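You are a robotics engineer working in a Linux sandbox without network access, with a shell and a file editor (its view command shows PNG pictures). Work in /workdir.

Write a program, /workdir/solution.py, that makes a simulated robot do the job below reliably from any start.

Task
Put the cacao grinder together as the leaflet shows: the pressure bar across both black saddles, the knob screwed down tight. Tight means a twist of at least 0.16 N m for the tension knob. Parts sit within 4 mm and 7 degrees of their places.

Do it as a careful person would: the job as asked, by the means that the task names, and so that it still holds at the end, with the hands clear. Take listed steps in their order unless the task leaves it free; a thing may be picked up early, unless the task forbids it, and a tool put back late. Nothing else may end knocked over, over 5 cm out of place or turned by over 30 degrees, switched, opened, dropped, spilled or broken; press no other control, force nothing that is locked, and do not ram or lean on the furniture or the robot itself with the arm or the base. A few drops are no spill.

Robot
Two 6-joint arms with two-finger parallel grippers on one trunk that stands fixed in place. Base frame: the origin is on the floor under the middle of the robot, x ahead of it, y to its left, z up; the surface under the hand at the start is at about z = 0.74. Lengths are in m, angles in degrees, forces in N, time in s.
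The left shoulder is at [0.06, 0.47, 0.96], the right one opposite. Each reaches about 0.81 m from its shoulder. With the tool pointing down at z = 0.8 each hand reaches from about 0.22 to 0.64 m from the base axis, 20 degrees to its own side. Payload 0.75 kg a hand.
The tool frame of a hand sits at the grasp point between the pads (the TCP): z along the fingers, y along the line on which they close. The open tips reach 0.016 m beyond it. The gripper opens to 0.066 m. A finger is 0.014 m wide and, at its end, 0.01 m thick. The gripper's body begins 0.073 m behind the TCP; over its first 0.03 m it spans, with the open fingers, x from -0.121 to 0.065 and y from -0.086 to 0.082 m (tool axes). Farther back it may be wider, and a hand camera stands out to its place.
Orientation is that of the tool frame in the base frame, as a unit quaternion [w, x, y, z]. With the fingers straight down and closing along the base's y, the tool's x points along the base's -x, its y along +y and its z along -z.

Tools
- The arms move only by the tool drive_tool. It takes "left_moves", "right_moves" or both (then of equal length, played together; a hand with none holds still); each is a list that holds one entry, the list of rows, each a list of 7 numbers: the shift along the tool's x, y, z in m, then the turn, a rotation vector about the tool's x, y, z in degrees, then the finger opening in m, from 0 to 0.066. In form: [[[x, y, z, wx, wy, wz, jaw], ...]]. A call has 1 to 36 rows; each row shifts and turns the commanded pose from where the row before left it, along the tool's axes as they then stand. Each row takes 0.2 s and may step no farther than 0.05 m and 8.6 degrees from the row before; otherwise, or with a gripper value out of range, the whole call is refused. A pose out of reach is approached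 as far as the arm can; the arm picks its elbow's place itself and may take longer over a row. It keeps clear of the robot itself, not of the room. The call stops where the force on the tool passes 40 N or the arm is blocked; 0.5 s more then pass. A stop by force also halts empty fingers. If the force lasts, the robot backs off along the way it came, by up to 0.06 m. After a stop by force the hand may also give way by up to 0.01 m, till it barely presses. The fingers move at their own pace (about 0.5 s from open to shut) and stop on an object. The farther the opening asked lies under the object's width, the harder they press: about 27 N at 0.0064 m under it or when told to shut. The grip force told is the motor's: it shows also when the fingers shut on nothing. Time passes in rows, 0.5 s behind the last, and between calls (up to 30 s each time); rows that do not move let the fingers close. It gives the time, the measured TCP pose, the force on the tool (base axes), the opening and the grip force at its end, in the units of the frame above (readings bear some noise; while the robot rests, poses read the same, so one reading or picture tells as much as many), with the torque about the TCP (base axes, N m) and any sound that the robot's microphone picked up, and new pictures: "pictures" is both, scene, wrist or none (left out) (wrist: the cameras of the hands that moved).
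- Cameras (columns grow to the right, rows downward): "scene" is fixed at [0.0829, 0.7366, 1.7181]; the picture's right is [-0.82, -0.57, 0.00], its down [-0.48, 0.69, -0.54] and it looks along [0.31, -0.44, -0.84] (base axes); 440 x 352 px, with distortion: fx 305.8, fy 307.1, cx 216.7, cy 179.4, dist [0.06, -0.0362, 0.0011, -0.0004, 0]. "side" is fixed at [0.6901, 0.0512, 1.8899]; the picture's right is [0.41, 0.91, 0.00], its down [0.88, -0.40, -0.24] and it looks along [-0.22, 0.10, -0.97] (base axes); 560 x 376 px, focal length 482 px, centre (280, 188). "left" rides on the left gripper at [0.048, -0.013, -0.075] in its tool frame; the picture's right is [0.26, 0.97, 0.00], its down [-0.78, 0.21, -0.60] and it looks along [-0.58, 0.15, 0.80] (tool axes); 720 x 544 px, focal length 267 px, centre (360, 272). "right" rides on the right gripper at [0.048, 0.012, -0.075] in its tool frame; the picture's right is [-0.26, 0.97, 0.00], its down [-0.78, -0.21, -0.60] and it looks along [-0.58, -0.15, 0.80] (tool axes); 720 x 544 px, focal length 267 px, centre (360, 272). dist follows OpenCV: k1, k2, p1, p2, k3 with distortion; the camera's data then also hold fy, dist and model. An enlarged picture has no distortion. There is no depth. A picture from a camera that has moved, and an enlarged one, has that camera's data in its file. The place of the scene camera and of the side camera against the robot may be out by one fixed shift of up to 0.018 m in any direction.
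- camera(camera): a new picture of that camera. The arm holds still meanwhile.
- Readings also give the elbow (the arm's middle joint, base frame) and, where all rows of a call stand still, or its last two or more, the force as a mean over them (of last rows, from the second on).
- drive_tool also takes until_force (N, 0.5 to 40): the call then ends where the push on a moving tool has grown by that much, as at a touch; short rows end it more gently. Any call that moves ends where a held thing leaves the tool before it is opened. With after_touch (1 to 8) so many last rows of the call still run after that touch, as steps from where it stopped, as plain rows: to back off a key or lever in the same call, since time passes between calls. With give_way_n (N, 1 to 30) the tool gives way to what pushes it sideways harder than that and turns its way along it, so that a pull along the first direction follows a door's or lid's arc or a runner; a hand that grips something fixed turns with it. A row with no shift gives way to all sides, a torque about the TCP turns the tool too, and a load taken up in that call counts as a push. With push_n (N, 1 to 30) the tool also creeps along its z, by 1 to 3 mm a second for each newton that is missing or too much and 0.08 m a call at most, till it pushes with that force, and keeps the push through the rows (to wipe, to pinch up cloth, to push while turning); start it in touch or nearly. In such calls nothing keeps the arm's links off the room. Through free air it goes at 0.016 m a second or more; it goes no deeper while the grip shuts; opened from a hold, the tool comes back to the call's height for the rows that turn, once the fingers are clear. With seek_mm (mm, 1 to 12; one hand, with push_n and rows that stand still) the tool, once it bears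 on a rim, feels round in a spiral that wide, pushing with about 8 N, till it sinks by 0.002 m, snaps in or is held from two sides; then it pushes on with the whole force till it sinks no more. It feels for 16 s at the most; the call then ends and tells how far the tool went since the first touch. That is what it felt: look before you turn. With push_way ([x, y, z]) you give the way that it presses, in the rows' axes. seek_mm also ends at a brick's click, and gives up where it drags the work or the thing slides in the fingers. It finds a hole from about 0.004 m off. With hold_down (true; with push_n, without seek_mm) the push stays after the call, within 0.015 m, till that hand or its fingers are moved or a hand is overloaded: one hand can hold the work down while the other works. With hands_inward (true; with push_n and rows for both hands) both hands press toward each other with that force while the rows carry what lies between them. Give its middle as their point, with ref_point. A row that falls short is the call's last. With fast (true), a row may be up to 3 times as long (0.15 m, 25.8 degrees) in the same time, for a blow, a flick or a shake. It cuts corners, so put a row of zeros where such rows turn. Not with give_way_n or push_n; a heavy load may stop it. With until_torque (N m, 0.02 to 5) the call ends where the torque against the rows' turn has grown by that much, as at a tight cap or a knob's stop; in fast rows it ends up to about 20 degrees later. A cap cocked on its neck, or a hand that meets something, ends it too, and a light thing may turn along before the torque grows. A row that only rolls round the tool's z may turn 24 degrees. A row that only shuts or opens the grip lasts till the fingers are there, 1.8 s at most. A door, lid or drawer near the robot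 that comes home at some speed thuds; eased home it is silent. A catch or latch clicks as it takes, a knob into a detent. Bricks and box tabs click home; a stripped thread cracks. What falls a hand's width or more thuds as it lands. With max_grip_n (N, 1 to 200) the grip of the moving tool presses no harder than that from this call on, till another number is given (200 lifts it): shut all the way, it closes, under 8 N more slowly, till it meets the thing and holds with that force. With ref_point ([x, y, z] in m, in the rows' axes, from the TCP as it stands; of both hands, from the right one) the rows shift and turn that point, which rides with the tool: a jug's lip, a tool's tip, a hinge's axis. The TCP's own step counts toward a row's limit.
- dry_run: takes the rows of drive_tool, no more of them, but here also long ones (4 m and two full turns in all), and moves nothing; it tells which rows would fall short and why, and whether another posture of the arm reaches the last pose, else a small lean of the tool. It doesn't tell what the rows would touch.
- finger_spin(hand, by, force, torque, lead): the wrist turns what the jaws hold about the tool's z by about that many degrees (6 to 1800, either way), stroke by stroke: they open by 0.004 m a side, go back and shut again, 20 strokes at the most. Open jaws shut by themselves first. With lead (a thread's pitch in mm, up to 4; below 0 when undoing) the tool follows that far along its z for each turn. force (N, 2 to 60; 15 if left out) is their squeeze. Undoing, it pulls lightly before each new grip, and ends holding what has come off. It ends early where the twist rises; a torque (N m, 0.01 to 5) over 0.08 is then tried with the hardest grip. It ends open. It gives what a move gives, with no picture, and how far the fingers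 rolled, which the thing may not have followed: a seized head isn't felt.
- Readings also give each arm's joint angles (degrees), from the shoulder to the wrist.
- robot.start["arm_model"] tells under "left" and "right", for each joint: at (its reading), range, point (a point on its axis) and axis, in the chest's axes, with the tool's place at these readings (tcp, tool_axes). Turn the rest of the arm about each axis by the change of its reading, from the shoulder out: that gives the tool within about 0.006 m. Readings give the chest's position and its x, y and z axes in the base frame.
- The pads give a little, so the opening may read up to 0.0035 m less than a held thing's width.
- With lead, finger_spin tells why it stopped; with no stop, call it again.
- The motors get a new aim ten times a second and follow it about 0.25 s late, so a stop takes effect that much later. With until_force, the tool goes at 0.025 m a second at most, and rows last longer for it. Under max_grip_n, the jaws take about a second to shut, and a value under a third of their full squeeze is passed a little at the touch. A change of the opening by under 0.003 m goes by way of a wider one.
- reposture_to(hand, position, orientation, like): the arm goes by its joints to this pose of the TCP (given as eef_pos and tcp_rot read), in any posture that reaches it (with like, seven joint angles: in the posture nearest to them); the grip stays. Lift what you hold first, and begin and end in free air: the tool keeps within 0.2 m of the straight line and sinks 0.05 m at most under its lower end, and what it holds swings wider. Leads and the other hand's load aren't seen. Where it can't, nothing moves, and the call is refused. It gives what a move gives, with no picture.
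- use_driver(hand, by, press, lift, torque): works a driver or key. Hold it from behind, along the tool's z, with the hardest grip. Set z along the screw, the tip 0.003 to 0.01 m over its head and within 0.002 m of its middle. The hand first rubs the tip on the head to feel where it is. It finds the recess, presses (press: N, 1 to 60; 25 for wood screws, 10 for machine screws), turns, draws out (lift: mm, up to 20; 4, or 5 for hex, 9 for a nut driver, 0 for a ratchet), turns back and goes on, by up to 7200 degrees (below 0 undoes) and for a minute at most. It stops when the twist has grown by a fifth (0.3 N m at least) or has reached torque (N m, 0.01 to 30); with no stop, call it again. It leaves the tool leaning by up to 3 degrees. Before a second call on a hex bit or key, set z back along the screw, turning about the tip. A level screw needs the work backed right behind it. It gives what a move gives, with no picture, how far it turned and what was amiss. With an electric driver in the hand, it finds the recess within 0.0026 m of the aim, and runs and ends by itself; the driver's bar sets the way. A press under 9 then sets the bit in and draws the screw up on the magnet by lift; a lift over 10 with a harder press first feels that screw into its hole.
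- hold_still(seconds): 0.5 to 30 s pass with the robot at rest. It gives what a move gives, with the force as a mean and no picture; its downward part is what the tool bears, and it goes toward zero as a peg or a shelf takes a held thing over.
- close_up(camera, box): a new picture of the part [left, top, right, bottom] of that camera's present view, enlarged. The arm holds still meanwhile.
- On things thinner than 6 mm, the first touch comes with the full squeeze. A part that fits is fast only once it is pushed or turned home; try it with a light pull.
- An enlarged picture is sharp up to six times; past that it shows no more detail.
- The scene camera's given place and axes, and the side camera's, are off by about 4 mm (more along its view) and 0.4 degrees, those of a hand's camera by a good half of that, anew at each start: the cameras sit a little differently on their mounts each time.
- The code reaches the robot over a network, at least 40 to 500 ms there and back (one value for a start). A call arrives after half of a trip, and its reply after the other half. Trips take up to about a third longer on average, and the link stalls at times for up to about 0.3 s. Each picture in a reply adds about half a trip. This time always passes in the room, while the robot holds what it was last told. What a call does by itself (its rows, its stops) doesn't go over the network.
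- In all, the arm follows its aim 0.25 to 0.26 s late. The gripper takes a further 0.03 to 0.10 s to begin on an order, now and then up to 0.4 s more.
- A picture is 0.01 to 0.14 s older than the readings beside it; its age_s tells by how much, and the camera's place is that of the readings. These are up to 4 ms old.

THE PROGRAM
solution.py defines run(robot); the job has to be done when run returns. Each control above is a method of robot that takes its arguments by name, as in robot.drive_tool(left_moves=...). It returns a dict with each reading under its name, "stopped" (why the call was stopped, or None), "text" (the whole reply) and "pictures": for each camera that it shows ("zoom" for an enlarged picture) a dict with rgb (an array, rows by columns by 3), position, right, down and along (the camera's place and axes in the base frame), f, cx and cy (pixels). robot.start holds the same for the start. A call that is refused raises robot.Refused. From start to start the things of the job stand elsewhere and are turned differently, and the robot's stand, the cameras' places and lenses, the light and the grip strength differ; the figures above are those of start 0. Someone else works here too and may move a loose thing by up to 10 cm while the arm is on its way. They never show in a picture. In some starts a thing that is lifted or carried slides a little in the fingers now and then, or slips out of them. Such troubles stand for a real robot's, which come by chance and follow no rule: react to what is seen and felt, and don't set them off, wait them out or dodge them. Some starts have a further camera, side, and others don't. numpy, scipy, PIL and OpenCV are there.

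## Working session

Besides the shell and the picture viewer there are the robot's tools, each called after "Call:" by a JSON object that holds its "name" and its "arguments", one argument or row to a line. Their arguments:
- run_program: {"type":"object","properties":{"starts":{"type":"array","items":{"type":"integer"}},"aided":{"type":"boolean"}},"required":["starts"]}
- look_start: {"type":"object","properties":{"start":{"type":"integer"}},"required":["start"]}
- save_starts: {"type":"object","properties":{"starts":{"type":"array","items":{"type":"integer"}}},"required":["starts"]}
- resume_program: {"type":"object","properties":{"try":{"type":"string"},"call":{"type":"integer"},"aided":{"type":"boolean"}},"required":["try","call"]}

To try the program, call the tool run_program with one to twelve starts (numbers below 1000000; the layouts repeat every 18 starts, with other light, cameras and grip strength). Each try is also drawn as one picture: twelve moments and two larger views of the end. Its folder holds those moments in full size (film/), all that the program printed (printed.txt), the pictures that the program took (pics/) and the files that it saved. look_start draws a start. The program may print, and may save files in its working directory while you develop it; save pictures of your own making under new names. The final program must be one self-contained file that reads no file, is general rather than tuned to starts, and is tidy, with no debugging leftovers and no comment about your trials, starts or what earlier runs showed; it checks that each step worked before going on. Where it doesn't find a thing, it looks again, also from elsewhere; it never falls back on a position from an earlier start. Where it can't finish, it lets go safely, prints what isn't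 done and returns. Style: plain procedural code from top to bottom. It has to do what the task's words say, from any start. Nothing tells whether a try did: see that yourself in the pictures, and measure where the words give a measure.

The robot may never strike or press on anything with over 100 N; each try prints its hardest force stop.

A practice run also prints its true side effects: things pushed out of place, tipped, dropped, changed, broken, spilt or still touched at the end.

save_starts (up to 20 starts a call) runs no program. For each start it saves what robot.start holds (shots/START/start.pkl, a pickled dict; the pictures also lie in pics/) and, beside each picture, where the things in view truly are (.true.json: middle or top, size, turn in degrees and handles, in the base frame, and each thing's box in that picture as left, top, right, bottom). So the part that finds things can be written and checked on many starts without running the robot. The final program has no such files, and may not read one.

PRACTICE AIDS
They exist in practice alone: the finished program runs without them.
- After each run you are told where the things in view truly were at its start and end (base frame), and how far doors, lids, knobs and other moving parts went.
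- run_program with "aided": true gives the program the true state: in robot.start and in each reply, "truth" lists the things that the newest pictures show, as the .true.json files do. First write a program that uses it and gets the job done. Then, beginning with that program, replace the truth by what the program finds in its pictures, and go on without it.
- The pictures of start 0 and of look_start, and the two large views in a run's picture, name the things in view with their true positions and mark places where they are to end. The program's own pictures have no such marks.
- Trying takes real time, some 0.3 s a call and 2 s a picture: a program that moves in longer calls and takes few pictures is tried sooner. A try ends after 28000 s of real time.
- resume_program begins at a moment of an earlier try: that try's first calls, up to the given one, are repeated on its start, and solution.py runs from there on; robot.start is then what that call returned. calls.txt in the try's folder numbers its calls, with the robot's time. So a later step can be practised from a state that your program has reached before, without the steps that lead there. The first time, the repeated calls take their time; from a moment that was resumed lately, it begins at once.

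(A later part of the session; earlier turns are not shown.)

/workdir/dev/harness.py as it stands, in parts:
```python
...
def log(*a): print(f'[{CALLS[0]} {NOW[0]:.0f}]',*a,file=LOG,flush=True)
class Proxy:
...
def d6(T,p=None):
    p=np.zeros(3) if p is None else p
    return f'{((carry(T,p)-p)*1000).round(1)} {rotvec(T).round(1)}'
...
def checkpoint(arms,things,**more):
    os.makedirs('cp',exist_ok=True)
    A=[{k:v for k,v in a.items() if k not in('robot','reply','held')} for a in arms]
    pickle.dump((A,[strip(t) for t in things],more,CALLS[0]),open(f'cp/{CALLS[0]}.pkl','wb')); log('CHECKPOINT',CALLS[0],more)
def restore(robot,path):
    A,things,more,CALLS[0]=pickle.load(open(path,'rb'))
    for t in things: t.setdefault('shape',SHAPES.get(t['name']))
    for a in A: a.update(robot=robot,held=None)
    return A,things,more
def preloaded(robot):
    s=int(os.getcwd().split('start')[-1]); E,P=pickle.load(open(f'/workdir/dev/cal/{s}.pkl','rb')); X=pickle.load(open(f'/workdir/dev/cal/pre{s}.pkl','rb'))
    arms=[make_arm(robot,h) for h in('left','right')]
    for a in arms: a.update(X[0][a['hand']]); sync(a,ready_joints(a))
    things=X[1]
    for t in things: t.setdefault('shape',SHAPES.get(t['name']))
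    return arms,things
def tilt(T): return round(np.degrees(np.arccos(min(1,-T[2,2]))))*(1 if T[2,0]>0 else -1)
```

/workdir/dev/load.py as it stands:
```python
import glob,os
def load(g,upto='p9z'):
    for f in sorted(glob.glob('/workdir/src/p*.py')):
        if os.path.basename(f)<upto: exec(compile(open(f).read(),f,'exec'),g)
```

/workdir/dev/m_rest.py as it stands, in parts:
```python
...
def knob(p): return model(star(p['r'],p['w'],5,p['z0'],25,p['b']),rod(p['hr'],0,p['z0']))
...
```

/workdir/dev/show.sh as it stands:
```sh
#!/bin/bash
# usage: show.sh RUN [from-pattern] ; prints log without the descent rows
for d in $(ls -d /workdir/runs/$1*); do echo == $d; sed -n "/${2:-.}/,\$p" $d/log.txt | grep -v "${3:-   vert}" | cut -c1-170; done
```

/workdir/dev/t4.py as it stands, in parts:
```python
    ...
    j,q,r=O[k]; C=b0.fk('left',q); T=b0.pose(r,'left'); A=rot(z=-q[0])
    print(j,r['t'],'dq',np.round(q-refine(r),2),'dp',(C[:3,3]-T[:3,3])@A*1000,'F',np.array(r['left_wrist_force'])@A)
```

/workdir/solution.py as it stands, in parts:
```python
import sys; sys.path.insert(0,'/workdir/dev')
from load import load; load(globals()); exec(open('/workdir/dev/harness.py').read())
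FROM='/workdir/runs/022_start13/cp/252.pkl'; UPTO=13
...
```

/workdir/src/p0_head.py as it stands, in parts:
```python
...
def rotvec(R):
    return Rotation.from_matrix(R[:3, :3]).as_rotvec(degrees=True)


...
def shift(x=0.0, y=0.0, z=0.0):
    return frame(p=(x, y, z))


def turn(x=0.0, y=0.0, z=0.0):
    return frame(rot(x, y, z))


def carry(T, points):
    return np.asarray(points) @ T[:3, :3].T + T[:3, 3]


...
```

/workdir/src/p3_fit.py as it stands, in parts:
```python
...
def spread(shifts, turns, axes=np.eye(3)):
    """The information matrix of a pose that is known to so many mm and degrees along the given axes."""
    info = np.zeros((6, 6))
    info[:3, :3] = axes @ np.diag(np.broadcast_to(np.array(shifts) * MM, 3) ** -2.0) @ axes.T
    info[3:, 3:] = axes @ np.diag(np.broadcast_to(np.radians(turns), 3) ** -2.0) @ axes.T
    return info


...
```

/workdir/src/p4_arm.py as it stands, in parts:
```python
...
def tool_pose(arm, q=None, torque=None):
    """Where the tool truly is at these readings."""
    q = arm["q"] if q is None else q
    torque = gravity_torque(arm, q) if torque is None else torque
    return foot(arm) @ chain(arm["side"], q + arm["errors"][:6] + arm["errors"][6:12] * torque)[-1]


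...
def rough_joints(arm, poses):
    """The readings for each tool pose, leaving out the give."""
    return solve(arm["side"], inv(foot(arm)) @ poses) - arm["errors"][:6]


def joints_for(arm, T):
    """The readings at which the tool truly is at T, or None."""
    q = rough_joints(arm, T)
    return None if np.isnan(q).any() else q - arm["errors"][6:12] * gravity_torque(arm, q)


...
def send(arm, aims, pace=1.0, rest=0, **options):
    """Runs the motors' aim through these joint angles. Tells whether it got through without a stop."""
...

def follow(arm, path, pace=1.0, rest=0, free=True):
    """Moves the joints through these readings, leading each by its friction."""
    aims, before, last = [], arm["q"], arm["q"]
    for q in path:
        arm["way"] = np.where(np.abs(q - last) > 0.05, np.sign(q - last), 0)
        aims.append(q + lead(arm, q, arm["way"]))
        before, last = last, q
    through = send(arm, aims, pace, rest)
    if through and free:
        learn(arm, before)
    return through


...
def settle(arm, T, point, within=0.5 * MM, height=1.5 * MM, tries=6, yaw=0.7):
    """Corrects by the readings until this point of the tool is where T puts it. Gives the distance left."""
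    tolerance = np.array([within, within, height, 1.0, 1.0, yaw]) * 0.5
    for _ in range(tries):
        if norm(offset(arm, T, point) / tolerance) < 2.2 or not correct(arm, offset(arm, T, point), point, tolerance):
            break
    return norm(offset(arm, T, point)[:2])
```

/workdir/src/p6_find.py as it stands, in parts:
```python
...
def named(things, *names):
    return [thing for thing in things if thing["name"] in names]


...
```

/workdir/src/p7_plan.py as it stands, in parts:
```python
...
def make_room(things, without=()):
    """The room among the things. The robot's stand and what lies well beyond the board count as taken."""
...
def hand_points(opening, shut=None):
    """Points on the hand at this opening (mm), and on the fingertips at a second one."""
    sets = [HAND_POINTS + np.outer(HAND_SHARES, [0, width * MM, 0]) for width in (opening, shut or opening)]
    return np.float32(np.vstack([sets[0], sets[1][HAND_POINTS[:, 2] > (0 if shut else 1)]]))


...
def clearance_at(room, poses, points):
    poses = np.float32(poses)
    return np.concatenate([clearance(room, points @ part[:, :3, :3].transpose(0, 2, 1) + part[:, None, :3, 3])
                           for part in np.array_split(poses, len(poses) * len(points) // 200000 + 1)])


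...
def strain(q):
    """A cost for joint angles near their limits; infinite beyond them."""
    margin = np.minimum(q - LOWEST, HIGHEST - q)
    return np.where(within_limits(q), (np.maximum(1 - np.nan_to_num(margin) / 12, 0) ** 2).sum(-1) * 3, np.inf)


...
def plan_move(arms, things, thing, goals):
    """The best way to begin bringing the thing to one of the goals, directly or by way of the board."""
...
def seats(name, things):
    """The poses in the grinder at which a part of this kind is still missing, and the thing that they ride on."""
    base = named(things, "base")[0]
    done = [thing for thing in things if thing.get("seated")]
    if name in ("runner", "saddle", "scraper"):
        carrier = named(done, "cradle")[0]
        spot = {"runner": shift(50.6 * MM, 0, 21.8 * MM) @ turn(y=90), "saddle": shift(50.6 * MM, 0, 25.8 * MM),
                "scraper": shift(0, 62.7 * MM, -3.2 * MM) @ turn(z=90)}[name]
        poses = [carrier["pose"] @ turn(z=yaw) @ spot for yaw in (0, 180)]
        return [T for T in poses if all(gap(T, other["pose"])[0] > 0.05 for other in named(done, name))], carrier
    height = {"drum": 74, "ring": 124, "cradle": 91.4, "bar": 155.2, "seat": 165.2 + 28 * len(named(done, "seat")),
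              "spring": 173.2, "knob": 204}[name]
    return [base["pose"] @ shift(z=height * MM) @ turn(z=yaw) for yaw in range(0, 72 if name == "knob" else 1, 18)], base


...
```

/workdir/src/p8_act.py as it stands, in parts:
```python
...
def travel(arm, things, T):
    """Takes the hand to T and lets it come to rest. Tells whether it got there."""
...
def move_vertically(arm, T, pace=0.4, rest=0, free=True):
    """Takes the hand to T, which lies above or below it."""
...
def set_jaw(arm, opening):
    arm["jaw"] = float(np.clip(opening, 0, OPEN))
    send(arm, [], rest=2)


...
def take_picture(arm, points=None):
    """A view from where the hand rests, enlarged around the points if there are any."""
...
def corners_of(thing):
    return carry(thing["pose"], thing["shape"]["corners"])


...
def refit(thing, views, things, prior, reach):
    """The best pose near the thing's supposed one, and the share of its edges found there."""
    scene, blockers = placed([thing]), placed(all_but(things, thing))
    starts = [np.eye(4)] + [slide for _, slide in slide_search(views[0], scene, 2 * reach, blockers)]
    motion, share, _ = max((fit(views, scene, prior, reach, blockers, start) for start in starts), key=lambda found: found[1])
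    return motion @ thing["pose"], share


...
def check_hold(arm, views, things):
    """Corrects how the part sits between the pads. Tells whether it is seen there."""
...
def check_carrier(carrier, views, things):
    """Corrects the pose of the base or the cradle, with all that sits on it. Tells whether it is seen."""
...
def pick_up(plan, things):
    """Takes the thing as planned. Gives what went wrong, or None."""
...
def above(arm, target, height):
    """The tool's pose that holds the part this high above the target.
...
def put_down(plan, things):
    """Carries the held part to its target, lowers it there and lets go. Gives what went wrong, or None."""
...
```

```bash
cd /workdir
python3 - <<'EOF'
p='src/p7_plan.py'; s=open(p).read()
s=s.replace('''"cradle": 91.4, "bar": 155.2, "seat": 165.2 + 28''','''"cradle": 91, "bar": 154, "seat": 164 + 28''').replace('"spring": 173.2, "knob": 204','"spring": 172, "knob": 204')
s=s.replace('shift(50.6 * MM, 0, 21.8 * MM)','shift(50.6 * MM, 0, 21.2 * MM)').replace('shift(50.6 * MM, 0, 25.8 * MM)','shift(50.6 * MM, 0, 25.2 * MM)')
open(p,'w').write(s)
p='src/p4_arm.py'; s=open(p).read()
s=s.replace('def follow(arm, path, pace=1.0, rest=0, free=True):','def follow(arm, path, pace=1.0, rest=0, free=True, **options):').replace('through = send(arm, aims, pace, rest)','through = send(arm, aims, pace, rest, **options)')
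open(p,'w').write(s)
EOF
cat > dev/probe_knob.py <<'EOF'
import sys; sys.path.insert(0,'/workdir/dev')
from load import load; load(globals()); exec(open('/workdir/dev/harness.py').read())
def about(knob,angle): return knob@turn(z=angle)@inv(knob)
def turning_range(arm,room,knob,tool):
    angles=np.arange(-360,361,6); poses=np.array([about(knob,a)@tool for a in angles]); q=rough_joints(arm,poses)
    good=(strain(q)<2.5)&(clearance_at(room,poses,hand_points(60))>=5); good[60]=True
    jump=np.r_[False,np.abs(np.diff(q,axis=0)).max(1)>15]
    lo=hi=60
    while lo>0 and good[lo-1] and not jump[lo]: lo-=1
    while hi<120 and good[hi+1] and not jump[hi+1]: hi+=1
    return angles[lo],angles[hi]
def stroke(arm,knob,tool,a,b,sink=0,pace=1,**o):
    n=int(abs(b-a)/7)+2
    return follow(arm,[joints_for(arm,shift(z=-sink*u)@about(knob,a+(b-a)*u)@tool) for u in np.linspace(0,1,n)],pace,free=False,**o)
def T_(n): return [(t['centre'],t['yaw'],{k:v for k,v in t.items() if k not in('name','centre','yaw','size','box')}) for t in LAST.get('truth',[]) if n in t['name']]
def run(robot):
    robot=Proxy(robot); arms,things,more=restore(robot,'/workdir/runs/025_start13/cp/350.pkl')
    name='knob'; thing=named(things,name)[0]
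    for attempt in range(4):
        goals,base=seats(name,things); p=plan_move(arms,things,thing,goals)
        log('PLAN',name,p['arm']['hand'],round(p['cost'],1),'final',p['final'],'tilt',tilt(p['from']@p['grip']),tilt(p['to']@p['grip']))
        r=pick_up(p,things); log('pick',r)
        if r: continue
        if p['final']: break
        log(put_down(p,things))
    arm=p['arm']; room=make_room(things,[thing]); target=p['to']
    lo,hi=turning_range(arm,room,target,target@inv(arm['hold'])); log('range',lo,hi); target=target@turn(z=hi); span=hi-lo
    travel(arm,things,shift(z=0.018)@target@inv(arm['hold'])); thing['pose']=tool_pose(arm)@arm['hold']
    views=[take_picture(arm,np.vstack([corners_of(thing),corners_of(thing)-0.03*UP]))]; check_hold(arm,views,things)
    on=inv(base['pose'])@target; check_carrier(base,views+[take_picture(arm)],things); target=base['pose']@on
    point=carry(arm['hold'],np.zeros(3)); arm['outward']=np.zeros(3)
    move_vertically(arm,above(arm,target,6*MM),0.15); settle(arm,above(arm,target,6*MM),point,0.5*MM,2*MM,5,8)
    tool=above(arm,target,0)
    for h in(3,1,-1,-3):
        move_vertically(arm,shift(z=h*MM)@tool,0.1,free=False)
    log('T',T_('knob'))
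    checkpoint(arms,things,step=13,hold=arm['hold'],target=target,span=span,tool=tool)
    span=span//72*72
    for k in range(14):
        z=tool_pose(arm)[2,3]-tool[2,3]; t=shift(z=z-(2 if k<2 else 0)*MM)@tool
        ok=stroke(arm,target,t,0,-span,1.25*MM*span/360,until_torque=0.25)
        log('stroke',k,ok,round((tool_pose(arm)[2,3]-tool[2,3])*1000,1),arm['reply']['left_torque'],arm['reply']['left_wrist_force'],round(arm['opening']*1000,1))
        set_jaw(arm,0.056); t=shift(z=tool_pose(arm)[2,3]-tool[2,3])@tool
        stroke(arm,target,t,-span if ok else rotvec(tool_pose(arm)@inv(tool))[2]%360-360,0,rest=2)
        thing['pose']=shift(z=t[2,3]-tool[2,3])@target; pose,share=refit(thing,[take_picture(arm,corners_of(thing))],things,spread(2,(3,3,20)),3*MM)
        log('T',T_('knob'),'seen',d6(inv(base['pose'])@pose))
        if not ok: break
        set_jaw(arm,0)
    move_vertically(arm,shift(z=0.04)@tool)
EOF
cp dev/probe_knob.py solution.py
```

```text
(no output)
```

Call:
{"name": "resume_program", "arguments": {
  "try": "025_start13",
  "call": 350,
  "aided": true
}}

```text
start 13: the program crashed; ended at 561 s after 1 calls; force stops 0; side effects: none; picture: runs/026_start13/film.png
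truly, at the start (base frame, m): grinder base middle [0.467, 0.265, 0.858], turned -90.0 degrees; grinder drum middle [0.451, 0.489, 0.79], turned 175.0 degrees; thrust ring middle [0.315, 0.441, 0.758], turned 176.0 degrees; runner cradle middle [0.479, 0.033, 0.783], turned -177.0 degrees; stone runner middle [0.301, 0.671, 0.78], turned 49.0 degrees; runner saddle middle [0.361, 0.099, 0.773], turned -46.0 degrees; drum scraper middle [0.519, -0.162, 0.757], turned -64.0 degrees; spring seat middle [0.288, 0.167, 0.758], turned 176.0 degrees; stone runner middle [0.393, 0.667, 0.78], turned 39.0 degrees; runner saddle middle [0.395, -0.093, 0.773], turned -6.0 degrees; drum scraper middle [0.569, -0.177, 0.779], turned 150.0 degrees; spring seat middle [0.299, 0.215, 0.758], turned -159.0 degrees; pressure bar middle [0.316, -0.084, 0.759], turned -78.0 degrees; pressure spring middle [0.288, 0.091, 0.764], turned 125.0 degrees; tension knob middle [0.604, 0.192, 0.766], turned -9.0 degrees; green cutting board middle [0.427, 0.265, 0.747], turned -90.0 degrees
truly, at the end (base frame, m): grinder base middle [0.467, 0.265, 0.858], turned -90.0 degrees; grinder drum middle [0.467, 0.266, 0.864], turned 175.0 degrees; thrust ring middle [0.467, 0.266, 0.882], turned -23.0 degrees; runner cradle middle [0.467, 0.265, 0.874], turned -89.0 degrees; stone runner middle [0.469, 0.214, 0.866], turned 92.0 degrees; runner saddle middle [0.466, 0.316, 0.889], turned -88.0 degrees; drum scraper middle [0.518, -0.162, 0.757], turned -64.0 degrees; spring seat middle [0.467, 0.266, 0.95], turned 163.0 degrees; stone runner middle [0.466, 0.317, 0.866], turned -89.0 degrees; runner saddle middle [0.469, 0.215, 0.889], turned -88.0 degrees; drum scraper middle [0.405, 0.263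, 0.881], turned 1.0 degrees; spring seat middle [0.467, 0.265, 0.922], turned -67.0 degrees; pressure bar middle [0.467, 0.265, 0.913], turned 93.0 degrees; pressure spring middle [0.468, 0.266, 0.936], turned 19.0 degrees; tension knob middle [0.604, 0.192, 0.766], turned -9.0 degrees; green cutting board middle [0.427, 0.265, 0.747], turned -90.0 degrees
Traceback (most recent call last):
  File "solution.py", line 29, in run
    views=[take_picture(arm,np.vstack([corners_of(thing),corners_of(thing)-0.03*UP]))]; check_hold(arm,views,things)
                                                                                        ~~~~~~~~~~^^^^^^^^^^^^^^^^^^
  File "<string>", line 31, in <lambda>
  File "<string>", line 53, in _
TypeError: 'NoneType' object is not subscriptable
```

```bash
cd /workdir; dev/show.sh 026 . 'jaw 66\|travel\|jaw 56\|refit'
```

```text
== /workdir/runs/026_start13
[350 0] PLAN knob left inf final True tilt 90 90
[350 0] pick no way to it
[350 0] PLAN knob left inf final True tilt 90 90
[350 0] pick no way to it
[350 0] PLAN knob left inf final True tilt 90 90
[350 0] pick no way to it
[350 0] PLAN knob left inf final True tilt 90 90
[350 0] pick no way to it
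[350 0] range 0 0
```

```bash
cd /workdir; wc -l src/*.py dev/*.py
```

```text
    62 src/p0_head.py
   138 src/p1_shape.py
    64 src/p2_parts.py
   210 src/p3_fit.py
   229 src/p4_arm.py
   113 src/p5_calib.py
   374 src/p6_find.py
   332 src/p7_plan.py
   282 src/p8_act.py
    85 dev/base0.py
    10 dev/c1.py
    10 dev/c2.py
    11 dev/c3.py
    22 dev/c4.py
    16 dev/c5.py
     8 dev/c6.py
    12 dev/c7.py
    25 dev/c8.py
    81 dev/common.py
    25 dev/d1.py
    14 dev/d2.py
    34 dev/dims.py
    21 dev/driver.py
    11 dev/f1.py
     9 dev/f2.py
     8 dev/f3.py
    19 dev/f4.py
    14 dev/f5.py
     4 dev/f6.py
     6 dev/f7.py
    12 dev/f8.py
    10 dev/f9.py
    15 dev/g1.py
    16 dev/g2.py
     8 dev/g3.py
    95 dev/harness.py
     4 dev/load.py
    23 dev/m_cradle.py
    56 dev/m_rest.py
     9 dev/mont.py
    18 dev/o1.py
     4 dev/pre.py
    15 dev/probe_fine.py
    49 dev/probe_knob.py
    21 dev/probe_seek.py
     8 dev/s1.py
    35 dev/survey_probe.py
     9 dev/t1.py
     4 dev/t10.py
    18 dev/t11.py
    10 dev/t12.py
    22 dev/t13.py
     7 dev/t14.py
    32 dev/t15.py
    37 dev/t16.py
    20 dev/t17.py
    14 dev/t18.py
    16 dev/t19.py
    37 dev/t2.py
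     9 dev/t20.py
     5 dev/t21.py
    14 dev/t3.py
    17 dev/t4.py
     8 dev/t5.py
     6 dev/t6.py
     4 dev/t7.py
    10 dev/t8.py
    15 dev/t9.py
  2961 total
```

```bash
cd /workdir; cat src/p0_head.py src/p1_shape.py src/p2_parts.py
```

```text
"""Puts the cacao grinder together, steering by the hand cameras and shape models of the parts."""
import functools
import itertools

import cv2
import numpy as np
from scipy.spatial import ConvexHull
from scipy.spatial.transform import Rotation

cv2.setNumThreads(1)
MM = 0.001
UP = np.array([0.0, 0.0, 1.0])
inv = np.linalg.inv
norm = np.linalg.norm


# ---------------------------------------------------------------- poses

def rot(x=0.0, y=0.0, z=0.0):
    """Rotation matrix of a rotation vector in degrees."""
    return cv2.Rodrigues(np.radians([x, y, z]))[0]


def rotvec(R):
    return Rotation.from_matrix(R[:3, :3]).as_rotvec(degrees=True)


def frame(R=None, p=(0, 0, 0)):
    T = np.eye(4)
    if R is not None:
        T[:3, :3] = R
    T[:3, 3] = p
    return T


def shift(x=0.0, y=0.0, z=0.0):
    return frame(p=(x, y, z))


def turn(x=0.0, y=0.0, z=0.0):
    return frame(rot(x, y, z))


def carry(T, points):
    return np.asarray(points) @ T[:3, :3].T + T[:3, 3]


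def unit(v):
    return v / np.maximum(norm(v, axis=-1, keepdims=True), 1e-12)


def gap(A, B):
    """Distance and angle between two poses."""
    return norm(A[:3, 3] - B[:3, 3]), norm(rotvec(A[:3, :3].T @ B[:3, :3]))


def swing(a, b):
    """The shortest rotation that takes direction a to direction b."""
    axis = np.cross(a, b)
    if norm(axis) < 1e-9 and np.dot(a, b) < 0:
        axis = np.cross(a, [0.3, 0.5, 0.8])
    return rot(*unit(axis) * np.degrees(np.arctan2(norm(np.cross(a, b)), np.dot(a, b))))


# ---------------------------------------------------------------- shape models (lengths given in mm)
# An edge sample is a row: point, tangent, the normals of its two faces, bevel radius, smooth flag, length.

def edge_samples(a, b, n1, n2, bevel=0.0, smooth=False, spacing=1.5 * MM):
    a, b = np.asarray(a, float), np.asarray(b, float)
    length = norm(b - a)
    count = max(1, round((length - 2 * bevel) / spacing))
    along = bevel + (np.arange(count) + 0.5) / count * (length - 2 * bevel)
    rest = np.r_[unit(b - a), n1, n2, bevel, smooth, length / count]
    return np.hstack([a + np.outer(along, unit(b - a)), np.tile(rest, (count, 1))])


def hull(corners, bevel=0.0, smooth=False):
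    """A convex solid through these corners; a smooth one shows only its outline."""
    corners = np.array(corners, float) * MM
    shape = ConvexHull(corners)
    planes, edges = shape.equations, []
    for i, others in enumerate(shape.neighbors):
        for j in others:
            if j > i and planes[i, :3] @ planes[j, :3] < (0.999999 if smooth else 0.99):
                a, b = corners[np.intersect1d(shape.simplices[i], shape.simplices[j])]
                edges.append(edge_samples(a, b, planes[i, :3], planes[j, :3], bevel * MM, smooth))
    planes = planes[np.unique(planes.round(7) + 0.0, axis=0, return_index=True)[1]]
    return {"planes": planes, "radius": None, "hole": None, "edges": np.vstack(edges), "corners": corners}


def block(xs, ys, zs, bevel=0.0):
    return hull(list(itertools.product(xs, ys, zs)), bevel)


def circle_edges(radius, z, facing, outward=1, bevel=0.0):
    """The rim where a flat face that looks along facing * z meets a round wall."""
    count = int(np.clip(2 * np.pi * radius / 1.0, 36, 240))
    angle = np.arange(count) * 2 * np.pi / count
    radial = np.stack([np.cos(angle), np.sin(angle), 0 * angle], 1)
    rest = np.tile([0, 0, facing, bevel * MM, 0, 2 * np.pi * radius * MM / count], (count, 1))
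    return np.hstack([(radial * radius + UP * z) * MM, np.cross(UP, radial), outward * radial, rest])


def rod(radius, z0, z1, bevel=0.0):
    """A round solid along z."""
    radial = [np.array([np.cos(a), np.sin(a), 0]) for a in np.radians(np.arange(0, 360, 6))]
    half = rot(z=3)
    edges = [circle_edges(radius, z0, -1, bevel=bevel), circle_edges(radius, z1, 1, bevel=bevel)]
    edges += [edge_samples((r * radius + UP * (z0 + bevel)) * MM, (r * radius + UP * (z1 - bevel)) * MM,
                           half @ r, half.T @ r, smooth=True) for r in radial]
    corners = np.array([r * radius + UP * z for r in radial[::3] for z in (z0, z1)]) * MM
    return {"planes": np.array([[0, 0, -1, z0 * MM], [0, 0, 1, -z1 * MM]]), "radius": radius * MM,
            "hole": None, "edges": np.vstack(edges), "corners": corners}


def star(radius, wave, lobes, z0, z1, bevel):
    """A solid along z with a wavy outline."""
    angle = np.radians(np.arange(0, 360, 3))
    ring = (radius + wave * np.cos(lobes * angle))[:, None] * np.stack([np.cos(angle), np.sin(angle), 0 * angle], 1)
    sides = np.roll(ring, -1, 0) - ring
    outward = unit(np.cross(sides, UP))
    edges = []
    for i, point in enumerate(ring):
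        edges.append(edge_samples((point + UP * (z0 + bevel)) * MM, (point + UP * (z1 - bevel)) * MM,
                                  outward[i - 1], outward[i], smooth=True))
        for z, facing in ((z0, -UP), (z1, UP)):
            edges.append([np.r_[(point + sides[i] / 2 + UP * z) * MM, unit(sides[i]), outward[i], facing,
                                bevel * MM, 0, norm(sides[i]) * MM]])
    corners = np.vstack([ring[::4] + UP * z0, ring[::4] + UP * z1]) * MM
    return {**rod(radius - wave, z0, z1), "edges": np.vstack(edges), "corners": corners}


def pierced(solid, hole, *mouths):
    """The solid with a hole along z. The hole, and its chamfered mouth, are given as the solids that fill them."""
    rims = np.vstack([filler["edges"] for filler in (hole, *mouths)])
    rims = rims[np.abs(rims[:, 5]) < 0.5]
    rims[:, [6, 7, 9, 10]] *= -1
    walls = hole["planes"][np.abs(hole["planes"][:, 2]) < 0.5]
    return {**solid, "hole": {"planes": walls, "radius": hole["radius"]}, "edges": np.vstack([solid["edges"], rims])}


def depth_inside(solid, points):
    """How deep the points lie in the solid; negative outside."""
    depth = np.full(len(points), np.inf)
    if len(solid["planes"]):
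        depth = -(points @ solid["planes"][:, :3].T + solid["planes"][:, 3]).max(1)
    if solid["radius"]:
        depth = np.minimum(depth, solid["radius"] - np.hypot(points[:, 0], points[:, 1]))
    if solid.get("hole"):
        depth = np.minimum(depth, -depth_inside(solid["hole"], points))
    return depth


def model(*solids, creases=()):
    """Joins solids, dropping the edges that lie buried or in a seam; creases are further edges to look for."""
    edges = list(creases)
    for solid in solids:
        own = solid["edges"]
        keep = np.ones(len(own), bool)
        for other in solids:
            if other is not solid:
                for n1, n2 in ((own[:, 6:9], own[:, 9:12]), (own[:, 9:12], own[:, 6:9])):
                    keep &= depth_inside(other, own[:, :3] + 0.2 * MM * n1 - 0.1 * MM * n2) < 0
        edges.append(own[keep])
    corners = np.vstack([solid["corners"] for solid in solids])
    corners = corners[ConvexHull(corners).vertices]
    middle = (corners.min(0) + corners.max(0)) / 2
    return {"solids": solids, "edges": np.vstack(edges), "corners": corners, "middle": middle,
            "reach": norm(corners - middle, axis=1).max()}


def ray_span(solid, eye, rays):
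    """Where the rays eye + t * ray enter and leave a convex solid."""
    enter, leave = np.full(len(rays), -np.inf), np.full(len(rays), np.inf)
    if len(solid["planes"]):
        slope = solid["planes"][:, :3] @ rays.T + 1e-15
        t = -(solid["planes"][:, :3] @ eye + solid["planes"][:, 3])[:, None] / slope
        enter, leave = np.where(slope < 0, t, -np.inf).max(0), np.where(slope > 0, t, np.inf).min(0)
    if solid["radius"]:
        a, b = (rays[:, :2] ** 2).sum(1) + 1e-15, rays[:, :2] @ eye[:2]
        root = b * b - a * (eye[:2] @ eye[:2] - solid["radius"] ** 2)
        half = np.sqrt(np.maximum(root, 0))
        enter = np.maximum(enter, np.where(root > 0, (-b - half) / a, np.inf))
        leave = np.minimum(leave, (-b + half) / a)
    return enter, leave


def first_hit(shape, T, eye, rays):
    """The t at which each ray eye + t * ray first meets the placed shape; infinite if it misses."""
    eye, rays = carry(inv(T), eye), rays @ T[:3, :3]
    hit = np.full(len(rays), np.inf)
    offset = shape["middle"] - eye
    near = np.flatnonzero(offset @ offset - (unit(rays) @ offset) ** 2 < shape["reach"] ** 2)
    for solid in shape["solids"] if len(near) else ():
        enter, leave = ray_span(solid, eye, rays[near])
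        if solid["hole"]:
            hole_in, hole_out = ray_span(solid["hole"], eye, rays[near])
            enter = np.where((hole_in <= enter) & (hole_out > enter), hole_out, enter)
        hit[near] = np.minimum(hit[near], np.where((enter < leave) & (leave > 0), enter, np.inf))
    return hit


# ---------------------------------------------------------------- the parts and the hand
# In the grinder's frame x runs along the runners' axles, the front looks along -y and z = 0 is its foot.

def square(half, z0, z1, bevel=0.0):
    return block((-half, half), (-half, half), (z0, z1), bevel)


def base_shape():
    angle = np.radians(np.arange(0, 360, 9))
    outline = np.stack([np.cos(angle), np.sin(angle)], 1)
    outline /= norm(outline, 3.7, axis=1, keepdims=True)
    body = hull([(*point * half, z) for half, z in ((99.9, 4.7), (98.3, 45), (96.8, 60.2), (89, 67.5))
                 for point in outline], smooth=True)
    return model(body, rod(72, 67.5, 72), *SHAFT["solids"])


def cradle_shape():
    solids = [pierced(block((-22.75, 22.75), (-12.9, 12.9), (40.6, 59), 0.35), square(7.46, 40.6, 59))]
    for s in (1, -1):
        solids.append(pierced(block((-7.9, 7.9), (s * 12.9, s * 86), (47, 58.9), 0.35),
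                              block((-2.95, 2.95), (s * 43.86, s * 81.55), (47, 58.9))))
        for xs in ((s * 23.6, s * 32.45), (s * 68.9, s * 77.6)):
            foot = ((33.94, 0), (33.94, 8.75), (16.97, 15.8))
            prong = ((4.54, 15.8), (16.97, 15.8), (11.95, 41), (6.38, 41), (4.54, 37.8))
            solids.append(hull([(x, k * y, z) for x in xs for k in (1, -1) for y, z in foot], 0.35))
            solids += [hull([(x, k * y, z) for x in xs for y, z in prong], 0.35) for k in (1, -1)]
        solids += [block((s * 32.45, s * 68.9), (k * 28.4, k * 33.94), (0, 8.4), 0.35) for k in (1, -1)]
    return model(*solids)


def finger(side, opening, grown=0.0):
    """The two solids of a finger in the tool frame, the opening in mm."""
    layers = (((-1.6, 8.4), (0, 1.8), 16.4 + grown), ((-19.9, 18.4), (5.2, 25.4), -34.6), ((-26, 30), (6, 29), -47),
              ((-28, 30), (7, 29), -57), ((-23, 21), (8, 29), -73))
    return [hull([(x + i * grown, side * (opening / 2 + y + j * grown), z) for xs, ys, z in part
                  for i, x in zip((-1, 1), xs) for j, y in zip((-1, 1), ys)]) for part in (layers[:2], layers[1:])]


SHAFT = model(rod(8.8, 72, 122.8), square(5.9, 122.8, 164.5), square(4.4, 164.5, 166.5), rod(3.85, 166.5, 206.3),
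              rod(2.95, 206.3, 208))
SHAPES = {
    "base": base_shape(),
    "drum": model(pierced(rod(95, 0, 71.6), rod(93.3, 0, 71.6)), pierced(rod(93.3, 0, 13.2), rod(9.3, 0, 13.2)),
                  pierced(rod(15.75, 13.2, 48.8), rod(9.3, 13.2, 48.8)), pierced(rod(15.15, 48.8, 50), rod(9.3, 48.8, 50))),
    "ring": model(pierced(rod(16, 0, 8), rod(9, 1, 7), rod(9.9, 0, 8))),
    "cradle": cradle_shape(),
    "runner": model(rod(26, -16.3, 16.3, 2), rod(4, -26.5, 26.5, 0.8)),
    "saddle": model(block((-26.6, 26.6), (-7.9, 7.9), (26.5, 38), 0.8),
                    *[block((s * 18.65, s * 26.65), (-4, 4), (0, 26.5), 0.6) for s in (1, -1)]),
    "scraper": model(block((-21, 21), (-6.8, 6.8), (62.1, 78), 1.2), block((-18.2, 18.2), (-2, 2), (0, 62.1), 0.5)),
    "bar": model(pierced(hull([(x, k * y, z) for x in (-68, 68) for k in (1, -1) for y, z in ((10.25, 0), (11, 0.75), (11, 9.25), (10.25, 10))]),
                         square(6.3, 1.3, 8.7), square(7.6, 0, 10))),
    "seat": model(pierced(rod(13, 0, 8), rod(4.4, 0.8, 7.2), rod(5.2, 0, 8))),
    "spring": model(pierced(rod(9.2, 0, 20, 1), rod(6.8, 0, 20))),
    "knob": model(star(17.8, 1.75, 5, 12.5, 25, 1.7), rod(9.9, 0, 12.5)),
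    "board": model(block((-420, 420), (-180, 180), (-14, 0), 1.5)),
    "holder": model(block((-25, 25), (-38.5, 38.5), (0, 40))),
    "rest": model(block((-70, 70), (-24, 24), (0, 9))),
}
HAND_BODY = [block((-30, 20), (-84, 82), (-103, -74)), block((40, 64), (-24, 24), (-92, -68)),
             block((-119, -78), (-23, 23), (-130, -95)), block((-78, -30), (-18, 18), (-125, -103)),
             block((-42, 28), (-30, 30), (-230, -103))]
```

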